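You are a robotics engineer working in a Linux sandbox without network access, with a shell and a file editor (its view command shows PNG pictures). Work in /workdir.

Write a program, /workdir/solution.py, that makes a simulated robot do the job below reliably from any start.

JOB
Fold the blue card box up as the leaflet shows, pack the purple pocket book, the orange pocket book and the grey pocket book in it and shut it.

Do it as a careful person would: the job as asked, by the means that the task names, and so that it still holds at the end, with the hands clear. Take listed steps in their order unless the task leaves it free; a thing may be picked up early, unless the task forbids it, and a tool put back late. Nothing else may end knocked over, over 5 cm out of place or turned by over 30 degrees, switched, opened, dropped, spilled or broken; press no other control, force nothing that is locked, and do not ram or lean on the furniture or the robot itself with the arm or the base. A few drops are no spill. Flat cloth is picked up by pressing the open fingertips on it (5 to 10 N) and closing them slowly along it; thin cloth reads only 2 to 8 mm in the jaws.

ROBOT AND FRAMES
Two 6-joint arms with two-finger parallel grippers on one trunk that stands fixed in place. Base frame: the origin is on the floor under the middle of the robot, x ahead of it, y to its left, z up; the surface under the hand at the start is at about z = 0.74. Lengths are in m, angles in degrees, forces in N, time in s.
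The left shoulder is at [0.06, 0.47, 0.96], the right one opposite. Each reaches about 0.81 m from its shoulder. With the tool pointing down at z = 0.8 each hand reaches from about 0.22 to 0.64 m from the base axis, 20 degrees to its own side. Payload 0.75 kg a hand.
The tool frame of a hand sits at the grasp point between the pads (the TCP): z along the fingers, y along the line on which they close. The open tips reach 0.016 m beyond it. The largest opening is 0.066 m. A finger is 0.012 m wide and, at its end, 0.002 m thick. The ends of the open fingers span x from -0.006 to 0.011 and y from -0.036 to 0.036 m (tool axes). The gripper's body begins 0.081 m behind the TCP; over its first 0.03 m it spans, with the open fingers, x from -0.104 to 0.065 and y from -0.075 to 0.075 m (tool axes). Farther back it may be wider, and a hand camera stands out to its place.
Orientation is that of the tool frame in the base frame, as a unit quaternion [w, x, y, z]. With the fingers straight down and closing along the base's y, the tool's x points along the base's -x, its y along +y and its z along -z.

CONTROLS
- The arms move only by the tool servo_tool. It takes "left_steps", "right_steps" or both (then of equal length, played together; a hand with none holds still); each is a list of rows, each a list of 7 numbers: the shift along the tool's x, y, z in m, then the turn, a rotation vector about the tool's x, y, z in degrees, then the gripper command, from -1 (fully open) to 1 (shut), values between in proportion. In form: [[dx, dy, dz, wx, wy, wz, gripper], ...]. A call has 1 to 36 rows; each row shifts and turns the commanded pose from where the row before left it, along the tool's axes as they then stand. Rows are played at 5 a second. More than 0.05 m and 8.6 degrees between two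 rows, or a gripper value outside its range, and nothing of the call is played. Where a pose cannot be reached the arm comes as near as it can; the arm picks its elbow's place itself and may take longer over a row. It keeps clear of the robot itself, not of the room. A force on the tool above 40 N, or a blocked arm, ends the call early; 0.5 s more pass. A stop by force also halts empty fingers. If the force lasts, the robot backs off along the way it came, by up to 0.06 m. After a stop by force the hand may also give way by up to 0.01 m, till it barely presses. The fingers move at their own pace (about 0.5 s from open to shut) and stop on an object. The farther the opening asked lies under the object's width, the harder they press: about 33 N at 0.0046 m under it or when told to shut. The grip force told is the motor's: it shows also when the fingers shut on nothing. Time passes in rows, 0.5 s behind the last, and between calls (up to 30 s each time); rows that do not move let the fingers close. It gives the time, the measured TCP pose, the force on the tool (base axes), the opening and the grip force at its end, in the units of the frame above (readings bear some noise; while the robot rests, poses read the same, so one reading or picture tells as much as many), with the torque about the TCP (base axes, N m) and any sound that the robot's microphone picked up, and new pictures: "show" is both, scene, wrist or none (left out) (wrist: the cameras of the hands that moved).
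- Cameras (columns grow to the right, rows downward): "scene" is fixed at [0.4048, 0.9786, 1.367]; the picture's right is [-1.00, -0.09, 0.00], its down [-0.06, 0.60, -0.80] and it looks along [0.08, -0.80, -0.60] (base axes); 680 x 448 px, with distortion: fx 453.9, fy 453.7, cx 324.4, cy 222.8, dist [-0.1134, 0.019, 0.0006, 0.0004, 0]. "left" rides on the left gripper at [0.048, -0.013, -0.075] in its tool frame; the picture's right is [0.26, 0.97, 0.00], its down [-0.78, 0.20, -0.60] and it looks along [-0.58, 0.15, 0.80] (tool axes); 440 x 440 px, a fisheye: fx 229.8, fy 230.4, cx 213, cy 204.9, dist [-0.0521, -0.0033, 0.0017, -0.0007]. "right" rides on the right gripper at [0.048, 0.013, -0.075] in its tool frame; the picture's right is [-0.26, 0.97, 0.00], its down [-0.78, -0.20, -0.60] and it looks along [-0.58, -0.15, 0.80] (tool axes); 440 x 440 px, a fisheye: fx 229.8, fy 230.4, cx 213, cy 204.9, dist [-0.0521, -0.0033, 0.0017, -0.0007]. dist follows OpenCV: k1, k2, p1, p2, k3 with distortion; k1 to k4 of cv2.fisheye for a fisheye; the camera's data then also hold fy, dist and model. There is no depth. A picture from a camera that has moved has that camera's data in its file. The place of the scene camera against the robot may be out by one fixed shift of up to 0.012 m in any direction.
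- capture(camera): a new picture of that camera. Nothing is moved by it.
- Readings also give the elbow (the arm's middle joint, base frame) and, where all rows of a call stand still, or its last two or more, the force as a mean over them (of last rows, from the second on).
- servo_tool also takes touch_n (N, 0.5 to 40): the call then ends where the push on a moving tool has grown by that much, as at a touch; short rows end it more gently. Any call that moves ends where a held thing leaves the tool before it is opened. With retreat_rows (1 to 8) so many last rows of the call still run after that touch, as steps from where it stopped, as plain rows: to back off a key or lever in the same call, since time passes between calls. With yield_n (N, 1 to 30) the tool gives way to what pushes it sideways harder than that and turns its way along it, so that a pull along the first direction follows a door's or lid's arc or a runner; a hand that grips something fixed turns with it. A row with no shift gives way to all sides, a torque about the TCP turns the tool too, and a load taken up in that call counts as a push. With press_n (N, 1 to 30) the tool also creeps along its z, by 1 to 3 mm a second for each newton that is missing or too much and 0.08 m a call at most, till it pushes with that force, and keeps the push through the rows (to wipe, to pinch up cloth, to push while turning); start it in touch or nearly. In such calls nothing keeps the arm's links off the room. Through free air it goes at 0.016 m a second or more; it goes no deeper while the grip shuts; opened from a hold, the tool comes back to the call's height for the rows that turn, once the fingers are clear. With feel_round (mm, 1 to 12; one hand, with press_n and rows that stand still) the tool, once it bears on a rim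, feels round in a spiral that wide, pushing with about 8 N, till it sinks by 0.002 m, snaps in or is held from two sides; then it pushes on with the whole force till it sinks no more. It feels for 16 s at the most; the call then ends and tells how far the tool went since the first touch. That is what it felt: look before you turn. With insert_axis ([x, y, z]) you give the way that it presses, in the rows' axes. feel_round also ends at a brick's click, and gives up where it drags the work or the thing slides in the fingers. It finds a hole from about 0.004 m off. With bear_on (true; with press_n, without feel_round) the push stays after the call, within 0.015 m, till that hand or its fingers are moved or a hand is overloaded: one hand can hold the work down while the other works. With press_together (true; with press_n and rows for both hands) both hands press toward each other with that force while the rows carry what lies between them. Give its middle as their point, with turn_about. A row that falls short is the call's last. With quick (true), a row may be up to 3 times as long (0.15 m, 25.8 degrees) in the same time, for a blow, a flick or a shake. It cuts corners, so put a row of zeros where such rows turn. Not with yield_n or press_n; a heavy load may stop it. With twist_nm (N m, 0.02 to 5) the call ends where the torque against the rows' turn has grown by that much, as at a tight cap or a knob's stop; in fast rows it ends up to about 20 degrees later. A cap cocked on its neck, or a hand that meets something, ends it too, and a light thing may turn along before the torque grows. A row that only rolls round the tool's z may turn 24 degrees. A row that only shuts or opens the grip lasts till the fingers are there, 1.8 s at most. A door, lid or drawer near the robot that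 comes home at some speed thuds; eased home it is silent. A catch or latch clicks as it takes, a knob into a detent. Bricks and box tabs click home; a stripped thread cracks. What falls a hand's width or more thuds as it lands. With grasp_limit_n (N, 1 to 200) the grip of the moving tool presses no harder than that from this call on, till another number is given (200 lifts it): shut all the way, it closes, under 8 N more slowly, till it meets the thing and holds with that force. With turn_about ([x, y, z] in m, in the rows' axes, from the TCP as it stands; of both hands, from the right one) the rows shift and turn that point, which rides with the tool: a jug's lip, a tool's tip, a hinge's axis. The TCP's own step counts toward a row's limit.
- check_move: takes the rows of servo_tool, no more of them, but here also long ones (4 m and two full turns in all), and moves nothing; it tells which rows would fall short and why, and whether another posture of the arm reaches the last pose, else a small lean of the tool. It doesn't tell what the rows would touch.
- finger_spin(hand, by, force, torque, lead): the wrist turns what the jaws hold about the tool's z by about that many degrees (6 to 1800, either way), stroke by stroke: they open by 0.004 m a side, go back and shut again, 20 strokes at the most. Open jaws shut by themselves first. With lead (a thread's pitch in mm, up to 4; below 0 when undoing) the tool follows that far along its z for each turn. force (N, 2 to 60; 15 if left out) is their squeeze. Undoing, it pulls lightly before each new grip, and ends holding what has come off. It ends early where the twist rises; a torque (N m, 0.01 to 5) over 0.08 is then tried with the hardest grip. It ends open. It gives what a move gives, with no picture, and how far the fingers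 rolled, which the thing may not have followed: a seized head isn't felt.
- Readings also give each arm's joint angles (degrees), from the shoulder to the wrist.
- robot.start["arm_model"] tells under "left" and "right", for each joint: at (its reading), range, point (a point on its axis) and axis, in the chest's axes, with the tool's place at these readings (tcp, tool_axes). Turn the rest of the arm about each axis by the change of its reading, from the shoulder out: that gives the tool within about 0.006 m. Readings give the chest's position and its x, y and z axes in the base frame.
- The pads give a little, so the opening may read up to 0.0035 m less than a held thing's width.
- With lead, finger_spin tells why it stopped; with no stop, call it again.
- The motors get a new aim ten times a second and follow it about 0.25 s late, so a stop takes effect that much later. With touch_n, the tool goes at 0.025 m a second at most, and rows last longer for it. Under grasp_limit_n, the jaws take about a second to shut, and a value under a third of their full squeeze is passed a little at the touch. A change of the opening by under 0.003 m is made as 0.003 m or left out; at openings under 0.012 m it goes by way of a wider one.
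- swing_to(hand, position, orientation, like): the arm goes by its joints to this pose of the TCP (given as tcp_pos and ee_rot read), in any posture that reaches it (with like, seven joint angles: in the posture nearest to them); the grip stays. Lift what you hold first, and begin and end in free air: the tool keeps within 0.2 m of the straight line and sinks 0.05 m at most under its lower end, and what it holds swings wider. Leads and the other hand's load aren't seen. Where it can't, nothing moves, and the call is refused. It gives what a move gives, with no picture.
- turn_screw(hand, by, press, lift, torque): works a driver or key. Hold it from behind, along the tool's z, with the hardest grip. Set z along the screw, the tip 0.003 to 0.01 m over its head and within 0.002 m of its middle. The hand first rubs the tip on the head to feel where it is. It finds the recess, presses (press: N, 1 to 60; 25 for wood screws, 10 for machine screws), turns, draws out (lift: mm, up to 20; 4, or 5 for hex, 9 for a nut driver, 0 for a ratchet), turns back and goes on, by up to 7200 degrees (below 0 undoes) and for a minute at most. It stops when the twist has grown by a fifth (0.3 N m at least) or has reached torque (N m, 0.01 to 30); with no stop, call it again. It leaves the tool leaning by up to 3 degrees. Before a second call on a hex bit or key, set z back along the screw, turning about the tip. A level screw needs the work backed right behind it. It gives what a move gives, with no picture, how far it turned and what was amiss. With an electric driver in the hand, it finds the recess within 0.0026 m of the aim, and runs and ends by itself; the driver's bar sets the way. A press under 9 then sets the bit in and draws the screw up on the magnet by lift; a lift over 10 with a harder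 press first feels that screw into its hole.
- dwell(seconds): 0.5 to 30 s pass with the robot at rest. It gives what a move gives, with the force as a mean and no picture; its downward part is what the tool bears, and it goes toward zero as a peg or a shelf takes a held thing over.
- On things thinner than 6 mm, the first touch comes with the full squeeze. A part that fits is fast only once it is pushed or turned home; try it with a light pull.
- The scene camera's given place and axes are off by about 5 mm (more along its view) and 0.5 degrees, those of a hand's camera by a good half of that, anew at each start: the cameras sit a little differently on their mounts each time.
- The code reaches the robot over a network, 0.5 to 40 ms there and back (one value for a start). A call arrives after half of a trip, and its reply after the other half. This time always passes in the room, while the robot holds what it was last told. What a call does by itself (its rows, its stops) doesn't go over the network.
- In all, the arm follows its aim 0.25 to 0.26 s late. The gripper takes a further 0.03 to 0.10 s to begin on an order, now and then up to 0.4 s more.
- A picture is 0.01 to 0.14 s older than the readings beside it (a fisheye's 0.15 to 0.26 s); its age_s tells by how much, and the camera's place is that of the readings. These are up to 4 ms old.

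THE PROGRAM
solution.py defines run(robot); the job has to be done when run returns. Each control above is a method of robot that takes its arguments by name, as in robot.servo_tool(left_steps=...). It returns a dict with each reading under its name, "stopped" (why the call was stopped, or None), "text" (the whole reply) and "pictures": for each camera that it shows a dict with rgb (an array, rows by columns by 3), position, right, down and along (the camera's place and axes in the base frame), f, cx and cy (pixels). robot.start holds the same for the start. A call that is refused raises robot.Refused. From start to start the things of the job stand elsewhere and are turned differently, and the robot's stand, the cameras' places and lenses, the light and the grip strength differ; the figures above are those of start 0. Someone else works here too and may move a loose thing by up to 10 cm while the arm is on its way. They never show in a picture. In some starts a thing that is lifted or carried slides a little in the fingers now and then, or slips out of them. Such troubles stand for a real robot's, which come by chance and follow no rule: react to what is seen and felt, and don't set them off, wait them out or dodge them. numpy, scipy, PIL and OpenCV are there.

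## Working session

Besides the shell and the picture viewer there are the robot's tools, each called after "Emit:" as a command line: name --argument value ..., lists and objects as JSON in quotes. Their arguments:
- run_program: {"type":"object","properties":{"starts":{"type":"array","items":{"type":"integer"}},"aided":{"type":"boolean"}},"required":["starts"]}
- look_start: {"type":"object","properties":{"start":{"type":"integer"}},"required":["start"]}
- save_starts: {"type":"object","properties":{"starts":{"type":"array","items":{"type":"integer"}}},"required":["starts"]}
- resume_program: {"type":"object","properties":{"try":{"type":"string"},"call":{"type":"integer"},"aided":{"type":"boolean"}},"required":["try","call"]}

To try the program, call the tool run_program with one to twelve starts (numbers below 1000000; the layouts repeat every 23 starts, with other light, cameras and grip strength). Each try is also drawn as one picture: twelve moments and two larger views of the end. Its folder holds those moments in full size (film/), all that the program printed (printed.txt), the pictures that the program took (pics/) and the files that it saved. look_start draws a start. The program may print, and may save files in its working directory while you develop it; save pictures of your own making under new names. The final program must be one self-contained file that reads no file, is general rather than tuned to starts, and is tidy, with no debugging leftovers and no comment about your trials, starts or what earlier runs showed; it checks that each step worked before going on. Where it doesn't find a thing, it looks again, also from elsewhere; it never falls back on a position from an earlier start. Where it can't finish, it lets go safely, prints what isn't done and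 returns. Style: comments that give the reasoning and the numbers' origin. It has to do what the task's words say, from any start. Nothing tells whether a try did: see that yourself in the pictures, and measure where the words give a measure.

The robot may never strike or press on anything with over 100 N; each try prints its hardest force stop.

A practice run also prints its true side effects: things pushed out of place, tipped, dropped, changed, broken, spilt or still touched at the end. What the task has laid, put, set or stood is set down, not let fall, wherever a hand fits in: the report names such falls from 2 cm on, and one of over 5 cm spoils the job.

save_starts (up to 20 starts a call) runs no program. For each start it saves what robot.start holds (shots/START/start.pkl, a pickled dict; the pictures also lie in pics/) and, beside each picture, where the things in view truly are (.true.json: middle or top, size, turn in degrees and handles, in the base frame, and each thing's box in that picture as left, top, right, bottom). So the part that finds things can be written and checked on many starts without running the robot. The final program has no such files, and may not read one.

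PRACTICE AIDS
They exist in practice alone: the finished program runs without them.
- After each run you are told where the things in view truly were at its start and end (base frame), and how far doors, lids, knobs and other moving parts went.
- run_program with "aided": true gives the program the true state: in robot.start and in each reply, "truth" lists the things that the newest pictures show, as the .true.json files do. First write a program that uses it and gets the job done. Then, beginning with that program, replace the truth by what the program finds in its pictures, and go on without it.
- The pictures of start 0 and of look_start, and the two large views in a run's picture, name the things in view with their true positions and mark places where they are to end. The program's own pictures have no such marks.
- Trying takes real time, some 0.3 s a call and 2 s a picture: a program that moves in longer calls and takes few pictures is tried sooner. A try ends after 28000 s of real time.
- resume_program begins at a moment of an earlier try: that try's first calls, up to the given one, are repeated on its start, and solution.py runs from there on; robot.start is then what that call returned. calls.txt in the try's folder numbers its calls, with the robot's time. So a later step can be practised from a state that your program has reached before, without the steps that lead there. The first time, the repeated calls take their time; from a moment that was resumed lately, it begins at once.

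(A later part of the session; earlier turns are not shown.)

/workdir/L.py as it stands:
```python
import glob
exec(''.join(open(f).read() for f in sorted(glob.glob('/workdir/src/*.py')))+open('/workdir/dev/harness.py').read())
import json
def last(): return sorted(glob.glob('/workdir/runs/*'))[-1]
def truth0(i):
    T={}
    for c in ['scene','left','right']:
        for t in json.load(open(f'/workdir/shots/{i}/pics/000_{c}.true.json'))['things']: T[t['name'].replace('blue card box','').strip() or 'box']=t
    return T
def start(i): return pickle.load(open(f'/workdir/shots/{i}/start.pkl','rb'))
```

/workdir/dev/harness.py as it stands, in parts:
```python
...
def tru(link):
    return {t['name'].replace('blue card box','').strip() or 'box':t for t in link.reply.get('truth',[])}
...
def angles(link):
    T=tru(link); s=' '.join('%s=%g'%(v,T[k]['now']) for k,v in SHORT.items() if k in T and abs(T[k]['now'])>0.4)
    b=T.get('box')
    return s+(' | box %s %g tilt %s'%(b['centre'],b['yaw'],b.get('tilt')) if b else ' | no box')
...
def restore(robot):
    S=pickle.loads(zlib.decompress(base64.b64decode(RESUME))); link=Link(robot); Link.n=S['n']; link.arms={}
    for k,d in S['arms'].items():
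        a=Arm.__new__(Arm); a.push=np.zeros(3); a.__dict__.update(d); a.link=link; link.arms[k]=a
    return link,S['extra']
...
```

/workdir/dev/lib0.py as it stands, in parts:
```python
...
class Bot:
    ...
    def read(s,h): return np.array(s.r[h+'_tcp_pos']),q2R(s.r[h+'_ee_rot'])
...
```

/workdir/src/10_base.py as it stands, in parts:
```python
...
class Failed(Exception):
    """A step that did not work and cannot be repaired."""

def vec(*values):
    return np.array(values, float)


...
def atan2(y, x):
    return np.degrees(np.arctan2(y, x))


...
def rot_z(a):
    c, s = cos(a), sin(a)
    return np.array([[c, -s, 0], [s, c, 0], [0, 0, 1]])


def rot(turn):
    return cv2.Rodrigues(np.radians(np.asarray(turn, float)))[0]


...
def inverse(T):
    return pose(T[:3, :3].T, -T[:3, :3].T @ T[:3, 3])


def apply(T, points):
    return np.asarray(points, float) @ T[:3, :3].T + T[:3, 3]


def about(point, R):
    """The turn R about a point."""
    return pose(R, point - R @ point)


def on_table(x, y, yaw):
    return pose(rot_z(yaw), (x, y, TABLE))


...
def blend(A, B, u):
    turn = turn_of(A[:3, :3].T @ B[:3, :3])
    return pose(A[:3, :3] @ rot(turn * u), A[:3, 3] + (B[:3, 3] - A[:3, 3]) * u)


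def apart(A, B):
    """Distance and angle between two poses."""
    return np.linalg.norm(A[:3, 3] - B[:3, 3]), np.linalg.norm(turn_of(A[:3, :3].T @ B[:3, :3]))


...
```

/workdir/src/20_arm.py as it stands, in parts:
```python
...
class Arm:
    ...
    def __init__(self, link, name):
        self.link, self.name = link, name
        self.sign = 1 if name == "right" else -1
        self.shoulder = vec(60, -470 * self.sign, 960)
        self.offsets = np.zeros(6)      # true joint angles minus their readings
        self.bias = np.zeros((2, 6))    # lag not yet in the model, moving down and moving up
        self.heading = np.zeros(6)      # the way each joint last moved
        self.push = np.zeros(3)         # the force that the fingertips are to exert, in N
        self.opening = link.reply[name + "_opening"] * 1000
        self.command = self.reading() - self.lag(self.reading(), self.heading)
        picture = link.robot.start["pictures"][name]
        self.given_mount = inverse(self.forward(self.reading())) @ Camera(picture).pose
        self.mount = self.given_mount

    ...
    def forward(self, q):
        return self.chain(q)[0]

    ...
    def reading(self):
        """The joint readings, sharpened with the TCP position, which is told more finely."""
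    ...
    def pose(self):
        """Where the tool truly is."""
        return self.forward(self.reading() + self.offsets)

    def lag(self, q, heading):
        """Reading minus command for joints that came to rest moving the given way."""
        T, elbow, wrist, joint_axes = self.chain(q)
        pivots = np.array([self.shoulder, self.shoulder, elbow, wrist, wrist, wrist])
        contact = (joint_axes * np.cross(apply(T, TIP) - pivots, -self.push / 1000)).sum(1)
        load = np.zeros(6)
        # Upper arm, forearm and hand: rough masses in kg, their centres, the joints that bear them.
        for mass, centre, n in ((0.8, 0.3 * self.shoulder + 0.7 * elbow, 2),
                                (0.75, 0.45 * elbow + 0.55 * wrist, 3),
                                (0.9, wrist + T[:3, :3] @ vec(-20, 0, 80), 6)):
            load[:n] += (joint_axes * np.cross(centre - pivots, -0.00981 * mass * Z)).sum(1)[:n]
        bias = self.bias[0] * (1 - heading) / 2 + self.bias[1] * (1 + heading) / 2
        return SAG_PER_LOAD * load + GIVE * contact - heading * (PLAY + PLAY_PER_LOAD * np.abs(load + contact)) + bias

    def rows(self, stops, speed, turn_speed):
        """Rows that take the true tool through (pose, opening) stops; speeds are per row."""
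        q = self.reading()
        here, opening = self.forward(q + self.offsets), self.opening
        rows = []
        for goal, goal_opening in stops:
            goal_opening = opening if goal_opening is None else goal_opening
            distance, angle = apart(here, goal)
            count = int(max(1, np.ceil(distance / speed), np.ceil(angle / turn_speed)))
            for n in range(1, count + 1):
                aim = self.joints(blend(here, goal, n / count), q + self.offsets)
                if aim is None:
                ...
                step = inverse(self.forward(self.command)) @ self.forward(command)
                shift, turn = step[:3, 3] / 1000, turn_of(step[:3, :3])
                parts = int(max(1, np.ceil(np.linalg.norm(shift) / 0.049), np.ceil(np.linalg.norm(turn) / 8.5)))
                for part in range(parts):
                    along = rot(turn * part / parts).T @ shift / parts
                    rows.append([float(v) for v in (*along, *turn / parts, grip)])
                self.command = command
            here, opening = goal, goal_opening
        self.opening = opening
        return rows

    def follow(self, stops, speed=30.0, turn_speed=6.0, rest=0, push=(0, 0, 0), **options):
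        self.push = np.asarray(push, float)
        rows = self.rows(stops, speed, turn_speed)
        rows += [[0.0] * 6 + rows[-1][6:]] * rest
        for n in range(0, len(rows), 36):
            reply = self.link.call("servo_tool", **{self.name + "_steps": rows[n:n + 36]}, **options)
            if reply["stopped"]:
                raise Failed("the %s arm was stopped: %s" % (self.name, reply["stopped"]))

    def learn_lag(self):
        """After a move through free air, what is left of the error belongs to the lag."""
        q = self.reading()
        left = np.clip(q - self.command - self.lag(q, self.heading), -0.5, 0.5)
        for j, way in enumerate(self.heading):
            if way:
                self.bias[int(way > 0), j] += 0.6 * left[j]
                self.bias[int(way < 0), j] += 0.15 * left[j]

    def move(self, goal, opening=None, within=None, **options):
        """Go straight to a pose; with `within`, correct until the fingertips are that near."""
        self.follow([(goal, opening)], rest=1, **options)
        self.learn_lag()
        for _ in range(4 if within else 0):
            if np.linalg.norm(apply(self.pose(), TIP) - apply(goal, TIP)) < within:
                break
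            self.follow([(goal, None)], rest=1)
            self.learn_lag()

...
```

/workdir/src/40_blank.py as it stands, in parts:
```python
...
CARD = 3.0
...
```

```bash
cd /workdir && ls -la --time-style=full-iso runs/014_start4 runs/014_start30 | grep -E "solution|out.txt|film.png"; python3 - <<'EOF'
s=open('src/20_arm.py').read()
s=s.replace("""        self.command = self.reading() - self.lag(self.reading(), self.heading)
""","""        self.aim = self.reading()       # the joint readings that the last row was to bring
        self.command = self.aim - self.lag(self.aim, self.heading)
""")
s=s.replace("""        q = self.reading()
        here, opening""","""        q = self.aim
        here, opening""")
s=s.replace("""        self.opening = opening
        return rows""","""        self.aim, self.opening = q, opening
        return rows""")
s=s.replace("""            if reply["stopped"]:
                raise Failed("the %s arm was stopped: %s" % (self.name, reply["stopped"]))
""","""            if reply["stopped"]:
                # The robot then takes the measured pose as its command.
                self.aim = self.command = self.reading()
                raise Stopped("the %s arm was stopped: %s" % (self.name, reply["stopped"]))
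""")
s=s.replace("""                self.bias[int(way < 0), j] += 0.15 * left[j]
""","""                self.bias[int(way < 0), j] += 0.15 * left[j]
        self.aim = q
""")
s=s.replace("""        self.follow([(goal, opening)], rest=1, **options)
        self.learn_lag()
        for""","""        # The last stretch is slow, or the joints overshoot and stick anywhere within their play.
        here = self.forward(self.aim + self.offsets)
        distance, angle = apart(here, goal)
        share = 1 / max(distance / 3, angle / 0.7, 1)
        ease = [(blend(here, goal, 1 - n * share), opening) for n in (4, 1) if n * share < 1]
        self.follow(ease + [(goal, opening)], **options)
        self.learn_lag()
        for""")
s=s.replace("self.follow([(goal, None)], rest=1)","self.follow([(goal, None)])")
s=s.replace("""    def lag(self""","""    def gap(self):
        return self.link.reply[self.name + "_opening"] * 1000

    def lag(self""")
open('src/20_arm.py','w').write(s)
s=open('src/10_base.py').read()
s=s.replace('''def vec(''','''class Stopped(Failed):
    """A move that the robot cut short."""


def vec(''',1)
open('src/10_base.py','w').write(s)
s=open('dev/harness.py').read()
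s=s.replace("a.link=link; link.arms[k]=a","a.link=link; link.arms[k]=a; a.__dict__.setdefault('aim',a.reading())")
s+='''
FLAT={}
def true_box(link,box):
    """dev: the box state from the truth"""
    T=tru(link); P=[];Q=[]
    for k in PANELS:
        if k in T: box.angles[k]=T[k]['now']
    box.place=np.eye(4)
    for k,t in T.items():
        if k in CENTRES: P.append(apply(box.frame(k if k!='box' else 'base'),CENTRES[k])[:2]); Q.append(np.array(t['centre'][:2])*1000)
    P=np.array(P);Q=np.array(Q);p=P-P.mean(0);q=Q-Q.mean(0)
    yaw=atan2((p[:,0]*q[:,1]-p[:,1]*q[:,0]).sum(),(p*q).sum())
    box.place=on_table(*(Q.mean(0)-rot_z(yaw)[:2,:2]@P.mean(0)),yaw)
    return box
'''
open('dev/harness.py','w').write(s)
EOF
cat > src/35_box.py <<'EOF'
# ------------------------------------------------------------------------------- the box's model

def mirrored(half):
    return half + [(-x, y) for x, y in half[::-1]]


# Each panel of the flat blank: the panel it hangs on, the way out from its crease, the crease's
# distance from the box's middle, and its outline. All were measured in hand camera pictures.
PANELS = {
    "base": (None, None, 0, mirrored([(106.5, -64), (106.5, 64)])),
    "front wall": ("base", -Y, 64, mirrored([(106.2, -112.1), (106.2, -64)])),
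    "wall top": ("front wall", -Y, 112.1, mirrored([(104.2, -118.9), (106.2, -112.1)])),
    "inner wall": ("wall top", -Y, 118.9, mirrored([(101, -165.3), (104.2, -118.9)])),
    "back wall": ("base", Y, 64, mirrored([(106.2, 64), (106.2, 112.1)])),
    "lid": ("back wall", Y, 112.1, mirrored([(102.2, 112.1), (102.2, 230)])),
    "lid flap": ("lid", Y, 230, mirrored([(96.3, 230), (86.3, 269.1)])),
}
for hand, sign in (("left", -1), ("right", 1)):
    for part, parent, outward, crease, outline in (
            ("side", "base", sign * X, 106.5, [(106.5, -60.8), (154.8, -60.8), (154.8, 60.8), (106.5, 60.8)]),
            ("front ear", hand + " side", -Y, 60.8,
             [(109.8, -120.7), (143.5, -120.7), (153, -100), (153, -60.8), (109.8, -60.8)]),
            ("back ear", hand + " side", Y, 60.8, [(110, 60.8), (152.8, 60.8), (152.8, 95.3), (143.2, 116), (110, 116)]),
            ("lid wing", "lid", sign * X, 102, [(102, 117.5), (115, 122.4), (126.7, 134.7), (137.2, 151.8),
                                                (142, 164.5), (142, 207.8), (102, 222.8)])):
        PANELS[hand + " " + part] = (parent, outward, crease, [(sign * x, y) for x, y in outline[::sign]])


class Box:
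    """Where the box lies and how far each crease is folded."""

    def __init__(self, place):
        self.place = place
        self.angles = dict.fromkeys(PANELS, 0.0)

    def frame(self, name):
        """Takes a panel's points from the flat blank to where they now are."""
        parent, outward, crease, _ = PANELS[name]
        if parent is None:
            return self.place
        fold = rot(np.cross(outward, Z) * self.angles[name])
        return self.frame(parent) @ about(outward * crease + Z * CARD / 2, fold)

    def crease(self, name, beside=(0, 0, 0)):
        """A frame on a crease: x out along the unfolded panel, z out of the card's inner face."""
        parent, outward, crease, _ = PANELS[name]
        R = np.column_stack([outward, np.cross(Z, outward), Z])
        return self.frame(parent) @ pose(R, outward * crease + Z * CARD / 2 + beside)


def depth(name):
    """From a panel's crease to its far edge."""
    _, outward, crease, outline = PANELS[name]
    return (np.array(outline) @ outward[:2]).max() - crease


EOF
python3 - <<'EOF'
from L import *
# flat centres of the parts, averaged over the saved starts
C={}
for i in range(23):
    T=truth0(i)
    if 'lid flap' not in T or 'inner wall' not in T: continue
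    d=np.array(T['lid flap']['centre'])-T['inner wall']['centre']; B=on_table(*(np.array(T['box']['centre'][:2])*1000),atan2(d[1],d[0])-90)
    for k in list(PANELS)+['box']:
        if k in T: C.setdefault(k,[]).append(apply(inverse(B),np.array(T[k]['centre'])*1000))
C={k:(round(float(np.mean(v,0)[0]),1),round(float(np.mean(v,0)[1]),1),1.5) for k,v in C.items()}
print(C); open('dev/harness.py','a').write('CENTRES=%r\n'%C)
EOF
```

```text
-rw-r--r--  1 agent agent 1481942 1970-01-01 00:00:00.000000000 +0000 film.png
-rw-r--r--  1 agent agent     565 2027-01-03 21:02:41.516378288 +0000 out.txt
-rw-r--r--  1 agent agent   27603 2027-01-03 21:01:11.799172367 +0000 solution.py
-rw-r--r--  1 agent agent 1440407 1970-01-01 00:00:00.000000000 +0000 film.png
-rw-r--r--  1 agent agent     565 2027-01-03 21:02:40.327844347 +0000 out.txt
-rw-r--r--  1 agent agent   27603 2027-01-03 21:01:11.367248168 +0000 solution.py
{'front wall': (0.3, -88.6, 1.5), 'wall top': (0.1, -115.8, 1.5), 'inner wall': (-0.2, -143.0, 1.5), 'back wall': (-0.0, 87.6, 1.5), 'lid': (0.1, 171.2, 1.5), 'lid flap': (-0.2, 249.3, 1.5), 'left side': (-130.4, -0.2, 1.5), 'left front ear': (-130.7, -90.1, 1.5), 'left back ear': (-130.4, 87.4, 1.5), 'left lid wing': (-119.7, 174.1, 1.5), 'box': (0.0, 0.0, 1.5)}
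```

```bash
cd /workdir && ls && ls src dev runs && cat src/10_base.py src/20_arm.py src/35_box.py
```

```text
L.py
cam.py
dev
fin0.py
fin1.py
fit0.py
fit1.py
fit2.py
fit3.py
fit4.py
fit5.py
idfit.py
idfit2.py
idfit3.py
kfit.py
mk.py
pics
runs
sheet.py
shots
solution.py
src
start0
v
dev:
e1.py
e10.py
e11.py
e2.py
e3.py
e4.py
e5.py
e6.py
e7.py
e8.py
e9.py
harness.py
lib0.py
q0.pkl
q13.pkl
q2.pkl
rep.py

runs:
003_start0
004_start0
004_start13
004_start2
005_start3
006_start0
007_start4
008_start4
009_start4
010_start4
011_start4
012_start4
013_start4
014_start30
014_start4
015_start4
016_start4
017_start4
018_start4
019_start4
020_start4
021_start4
022_start4
023_start4

src:
10_base.py
20_arm.py
30_cam.py
35_box.py
40_blank.py
50_survey.py
import cv2
import numpy as np
from scipy.ndimage import map_coordinates
from scipy.spatial.transform import Rotation

# Lengths are in mm and angles in degrees throughout; only the robot's calls use metres.
TABLE = 740.0
X, Y, Z = np.eye(3)


class Failed(Exception):
    """A step that did not work and cannot be repaired."""


class Stopped(Failed):
    """A move that the robot cut short."""


def vec(*values):
    return np.array(values, float)


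def unit(v):
    return np.asarray(v, float) / np.linalg.norm(v)


def sin(a):
    return np.sin(np.radians(a))


def cos(a):
    return np.cos(np.radians(a))


def atan2(y, x):
    return np.degrees(np.arctan2(y, x))


def wrap(a):
    return (a + 180.0) % 360.0 - 180.0


def rot_x(a):
    c, s = cos(a), sin(a)
    return np.array([[1, 0, 0], [0, c, -s], [0, s, c]])


def rot_y(a):
    c, s = cos(a), sin(a)
    return np.array([[c, 0, s], [0, 1, 0], [-s, 0, c]])


def rot_z(a):
    c, s = cos(a), sin(a)
    return np.array([[c, -s, 0], [s, c, 0], [0, 0, 1]])


def rot(turn):
    return cv2.Rodrigues(np.radians(np.asarray(turn, float)))[0]


def turn_of(R):
    return np.degrees(Rotation.from_matrix(R).as_rotvec())


def pose(R=np.eye(3), p=(0, 0, 0)):
    T = np.eye(4)
    T[:3, :3], T[:3, 3] = R, p
    return T


def inverse(T):
    return pose(T[:3, :3].T, -T[:3, :3].T @ T[:3, 3])


def apply(T, points):
    return np.asarray(points, float) @ T[:3, :3].T + T[:3, 3]


def about(point, R):
    """The turn R about a point."""
    return pose(R, point - R @ point)


def on_table(x, y, yaw):
    return pose(rot_z(yaw), (x, y, TABLE))


def yaw_of(T):
    return atan2(T[1, 0], T[0, 0])


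def blend(A, B, u):
    turn = turn_of(A[:3, :3].T @ B[:3, :3])
    return pose(A[:3, :3] @ rot(turn * u), A[:3, 3] + (B[:3, 3] - A[:3, 3]) * u)


def apart(A, B):
    """Distance and angle between two poses."""
    return np.linalg.norm(A[:3, 3] - B[:3, 3]), np.linalg.norm(turn_of(A[:3, :3].T @ B[:3, :3]))


def axes(z, y):
    """Orientation with the given z axis and, as nearly as may be, the given y axis."""
    z = unit(z)
    y = unit(np.asarray(y, float) - z * (z @ y))
    return np.column_stack([np.cross(y, z), y, z])


def gauss_newton(residuals, x, rounds=5, robust=3.0):
    """Least squares on whitened residuals; those beyond `robust` sigma count less and less."""
    x = np.array(x, float)
    for n in range(rounds):
        e = residuals(x)
        J = np.column_stack([(residuals(x + d) - e) / 1e-3 for d in 1e-3 * np.eye(len(x))])
        w = 1 / (1 + (e / robust) ** 2) if n > 1 else np.ones(len(e))
        x -= np.linalg.solve(J.T @ (J * w[:, None]), J.T @ (w * e))
    return x


# ------------------------------------------------------------------------------------------ arms

# Link lengths and joint ranges as robot.start["arm_model"] gives them. The upper arm is cranked.
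UPPER_ARM, CRANK, FOREARM, HAND = 305.85, 11.227, 300.0, 199.7
JOINT_MIN = vec(-175, -104, 2, -175, -105, -175)
JOINT_MAX = vec(175, 70, 178, 175, 126, 175)
WIDE = 66.0
# The middle of a fingertip's end in the tool frame, and the corner of it that the camera sees,
# which lies 1.8 mm outside the gripping face.
TIP = vec(2.3, 0, 16.5)
TIP_CORNER = vec(7.4, 1.8, 17.0)
# Friction makes each joint rest this far behind its command; at the shoulder it grows with the
# load. Shoulder and elbow also sag under the arm's weight (degrees, and degrees per N m).
PLAY = vec(0.12, 0.05, 0.38, 0.2, 0.26, 0.2)
PLAY_PER_LOAD = vec(0, 0.09, 0, 0, 0, 0)
SAG_PER_LOAD = vec(0, 0.1, 0.1, 0.3, 0.3, 0)
GIVE = vec(0.5, 0.22, 0.25, 0.6, 0.6, 0)


class Arm:
    """One arm: its kinematics, the errors of its readings, and moves that allow for friction."""

    def __init__(self, link, name):
        self.link, self.name = link, name
        self.sign = 1 if name == "right" else -1
        self.shoulder = vec(60, -470 * self.sign, 960)
        self.offsets = np.zeros(6)      # true joint angles minus their readings
        self.bias = np.zeros((2, 6))    # lag not yet in the model, moving down and moving up
        self.heading = np.zeros(6)      # the way each joint last moved
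        self.push = np.zeros(3)         # the force that the fingertips are to exert, in N
        self.opening = link.reply[name + "_opening"] * 1000
        self.aim = self.reading()       # the joint readings that the last row was to bring
        self.command = self.aim - self.lag(self.aim, self.heading)
        picture = link.robot.start["pictures"][name]
        self.given_mount = inverse(self.forward(self.reading())) @ Camera(picture).pose
        self.mount = self.given_mount

    def chain(self, q):
        """The tool's pose, the elbow, the wrist and the six joint axes."""
        turret = rot_z(self.sign * q[0])
        elbow = self.shoulder + UPPER_ARM * (turret @ rot_y(q[1] + CRANK))[:, 2]
        forearm = turret @ rot_y(q[1] + q[2])
        wrist = elbow + FOREARM * forearm[:, 2]
        rolled = forearm @ rot_z(self.sign * q[3])
        R = rolled @ rot_y(q[4]) @ rot_z(self.sign * q[5])
        joint_axes = np.array([self.sign * Z, turret[:, 1], turret[:, 1],
                               self.sign * forearm[:, 2], rolled[:, 1], self.sign * R[:, 2]])
        return pose(R, wrist + HAND * R[:, 2]), elbow, wrist, joint_axes

    def forward(self, q):
        return self.chain(q)[0]

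    def joints(self, T, near=None):
        """Joint angles for a tool pose, elbow up; None if it is too far away."""
        w = T[:3, 3] - HAND * T[:3, 2] - self.shoulder
        d = np.linalg.norm(w)
        if not 20 < d < UPPER_ARM + FOREARM - 0.1:
            return None
        yaw, slope = atan2(w[1], w[0]), atan2(np.hypot(w[0], w[1]), w[2])
        upper = slope - np.degrees(np.arccos((UPPER_ARM**2 + d * d - FOREARM**2) / (2 * UPPER_ARM * d)))
        fore = slope + np.degrees(np.arccos((FOREARM**2 + d * d - UPPER_ARM**2) / (2 * FOREARM * d)))
        M = (rot_z(yaw) @ rot_y(fore)).T @ T[:3, :3]
        pitch = np.degrees(np.arccos(np.clip(M[2, 2], -1, 1)))
        roll, spin = self.sign * atan2(M[1, 2], M[0, 2]), self.sign * atan2(M[2, 1], -M[2, 0])
        first = [self.sign * yaw, upper - CRANK, fore - upper + CRANK]
        options = [vec(*first, roll, pitch, spin), vec(*first, roll + 180, -pitch, spin + 180)]
        if near is None:
            return options[0]
        return min((near + wrap(q - near) for q in options), key=lambda q: np.abs(q - near).sum())

    def reading(self):
        """The joint readings, sharpened with the TCP position, which is told more finely."""
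        reply = self.link.reply
        q = np.delete(np.array(reply[self.name + "_joint angles"], float), 2)
        T, elbow, wrist, joint_axes = self.chain(q)
        pivots = np.array([self.shoulder, self.shoulder, elbow, wrist, wrist, wrist])
        J = np.radians(np.cross(joint_axes, T[:3, 3] - pivots)).T
        miss = np.array(reply[self.name + "_tcp_pos"]) * 1000 - T[:3, 3]
        return q + np.linalg.solve(J.T @ J + 4 * np.eye(6), J.T @ miss)

    def pose(self):
        """Where the tool truly is."""
        return self.forward(self.reading() + self.offsets)

    def gap(self):
        return self.link.reply[self.name + "_opening"] * 1000

    def lag(self, q, heading):
        """Reading minus command for joints that came to rest moving the given way."""
        T, elbow, wrist, joint_axes = self.chain(q)
        pivots = np.array([self.shoulder, self.shoulder, elbow, wrist, wrist, wrist])
        contact = (joint_axes * np.cross(apply(T, TIP) - pivots, -self.push / 1000)).sum(1)
        load = np.zeros(6)
        # Upper arm, forearm and hand: rough masses in kg, their centres, the joints that bear them.
        for mass, centre, n in ((0.8, 0.3 * self.shoulder + 0.7 * elbow, 2),
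                                (0.75, 0.45 * elbow + 0.55 * wrist, 3),
                                (0.9, wrist + T[:3, :3] @ vec(-20, 0, 80), 6)):
            load[:n] += (joint_axes * np.cross(centre - pivots, -0.00981 * mass * Z)).sum(1)[:n]
        bias = self.bias[0] * (1 - heading) / 2 + self.bias[1] * (1 + heading) / 2
        return SAG_PER_LOAD * load + GIVE * contact - heading * (PLAY + PLAY_PER_LOAD * np.abs(load + contact)) + bias

    def rows(self, stops, speed, turn_speed):
        """Rows that take the true tool through (pose, opening) stops; speeds are per row."""
        q = self.aim
        here, opening = self.forward(q + self.offsets), self.opening
        rows = []
        for goal, goal_opening in stops:
            goal_opening = opening if goal_opening is None else goal_opening
            distance, angle = apart(here, goal)
            count = int(max(1, np.ceil(distance / speed), np.ceil(angle / turn_speed)))
            for n in range(1, count + 1):
                aim = self.joints(blend(here, goal, n / count), q + self.offsets)
                if aim is None:
                    raise Failed("a pose is out of the %s arm's reach" % self.name)
                aim = aim - self.offsets
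                # A joint that has next to nothing to do stays put, held by its friction.
                moves = np.abs(aim - q) > 0.05
                self.heading = np.where(moves, np.sign(aim - q), self.heading)
                q = np.where(moves, aim, q)
                command = q - self.lag(q, self.heading)
                grip = np.clip(1 - 2 * (opening + (goal_opening - opening) * n / count) / WIDE, -1, 1)
                step = inverse(self.forward(self.command)) @ self.forward(command)
                shift, turn = step[:3, 3] / 1000, turn_of(step[:3, :3])
                parts = int(max(1, np.ceil(np.linalg.norm(shift) / 0.049), np.ceil(np.linalg.norm(turn) / 8.5)))
                for part in range(parts):
                    along = rot(turn * part / parts).T @ shift / parts
                    rows.append([float(v) for v in (*along, *turn / parts, grip)])
                self.command = command
            here, opening = goal, goal_opening
        self.aim, self.opening = q, opening
        return rows

    def follow(self, stops, speed=30.0, turn_speed=6.0, rest=0, push=(0, 0, 0), **options):
        self.push = np.asarray(push, float)
        rows = self.rows(stops, speed, turn_speed)
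        rows += [[0.0] * 6 + rows[-1][6:]] * rest
        for n in range(0, len(rows), 36):
            reply = self.link.call("servo_tool", **{self.name + "_steps": rows[n:n + 36]}, **options)
            if reply["stopped"]:
                # The robot then takes the measured pose as its command.
                self.aim = self.command = self.reading()
                raise Stopped("the %s arm was stopped: %s" % (self.name, reply["stopped"]))

    def learn_lag(self):
        """After a move through free air, what is left of the error belongs to the lag."""
        q = self.reading()
        left = np.clip(q - self.command - self.lag(q, self.heading), -0.5, 0.5)
        for j, way in enumerate(self.heading):
            if way:
                self.bias[int(way > 0), j] += 0.6 * left[j]
                self.bias[int(way < 0), j] += 0.15 * left[j]
        self.aim = q

    def move(self, goal, opening=None, within=None, **options):
        """Go straight to a pose; with `within`, correct until the fingertips are that near."""
        # The last stretch is slow, or the joints overshoot and stick anywhere within their play.
        here = self.forward(self.aim + self.offsets)
        distance, angle = apart(here, goal)
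        share = 1 / max(distance / 3, angle / 0.7, 1)
        ease = [(blend(here, goal, 1 - n * share), opening) for n in (4, 1) if n * share < 1]
        self.follow(ease + [(goal, opening)], **options)
        self.learn_lag()
        for _ in range(4 if within else 0):
            if np.linalg.norm(apply(self.pose(), TIP) - apply(goal, TIP)) < within:
                break
            self.follow([(goal, None)])
            self.learn_lag()

    def look(self):
        """A picture from the hand's camera, placed where the calibration puts it."""
        # The picture is up to 0.26 s old, so the arm first comes fully to rest.
        grip = float(np.clip(1 - 2 * self.opening / WIDE, -1, 1))
        reply = self.link.call("servo_tool", show="wrist", **{self.name + "_steps": [[0.0] * 6 + [grip]]})
        camera = Camera(reply["pictures"][self.name])
        camera.joints = self.reading()
        camera.opening = reply[self.name + "_opening"] * 1000
        camera.pose = self.pose() @ self.mount
        return camera


class Link:
    """The robot's calls, keeping the latest readings."""

    def __init__(self, robot):
        self.robot, self.reply = robot, robot.start

    def call(self, control, **arguments):
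        reply = getattr(self.robot, control)(**arguments)
        self.reply = {**self.reply, **reply}
        return reply


# ------------------------------------------------------------------------------- the box's model

def mirrored(half):
    return half + [(-x, y) for x, y in half[::-1]]


# Each panel of the flat blank: the panel it hangs on, the way out from its crease, the crease's
# distance from the box's middle, and its outline. All were measured in hand camera pictures.
PANELS = {
    "base": (None, None, 0, mirrored([(106.5, -64), (106.5, 64)])),
    "front wall": ("base", -Y, 64, mirrored([(106.2, -112.1), (106.2, -64)])),
    "wall top": ("front wall", -Y, 112.1, mirrored([(104.2, -118.9), (106.2, -112.1)])),
    "inner wall": ("wall top", -Y, 118.9, mirrored([(101, -165.3), (104.2, -118.9)])),
    "back wall": ("base", Y, 64, mirrored([(106.2, 64), (106.2, 112.1)])),
    "lid": ("back wall", Y, 112.1, mirrored([(102.2, 112.1), (102.2, 230)])),
    "lid flap": ("lid", Y, 230, mirrored([(96.3, 230), (86.3, 269.1)])),
}
for hand, sign in (("left", -1), ("right", 1)):
    for part, parent, outward, crease, outline in (
            ("side", "base", sign * X, 106.5, [(106.5, -60.8), (154.8, -60.8), (154.8, 60.8), (106.5, 60.8)]),
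            ("front ear", hand + " side", -Y, 60.8,
             [(109.8, -120.7), (143.5, -120.7), (153, -100), (153, -60.8), (109.8, -60.8)]),
            ("back ear", hand + " side", Y, 60.8, [(110, 60.8), (152.8, 60.8), (152.8, 95.3), (143.2, 116), (110, 116)]),
            ("lid wing", "lid", sign * X, 102, [(102, 117.5), (115, 122.4), (126.7, 134.7), (137.2, 151.8),
                                                (142, 164.5), (142, 207.8), (102, 222.8)])):
        PANELS[hand + " " + part] = (parent, outward, crease, [(sign * x, y) for x, y in outline[::sign]])


class Box:
    """Where the box lies and how far each crease is folded."""

    def __init__(self, place):
        self.place = place
        self.angles = dict.fromkeys(PANELS, 0.0)

    def frame(self, name):
        """Takes a panel's points from the flat blank to where they now are."""
        parent, outward, crease, _ = PANELS[name]
        if parent is None:
            return self.place
        fold = rot(np.cross(outward, Z) * self.angles[name])
        return self.frame(parent) @ about(outward * crease + Z * CARD / 2, fold)

    def crease(self, name, beside=(0, 0, 0)):
        """A frame on a crease: x out along the unfolded panel, z out of the card's inner face."""
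        parent, outward, crease, _ = PANELS[name]
        R = np.column_stack([outward, np.cross(Z, outward), Z])
        return self.frame(parent) @ pose(R, outward * crease + Z * CARD / 2 + beside)


def depth(name):
    """From a panel's crease to its far edge."""
    _, outward, crease, outline = PANELS[name]
    return (np.array(outline) @ outward[:2]).max() - crease
```

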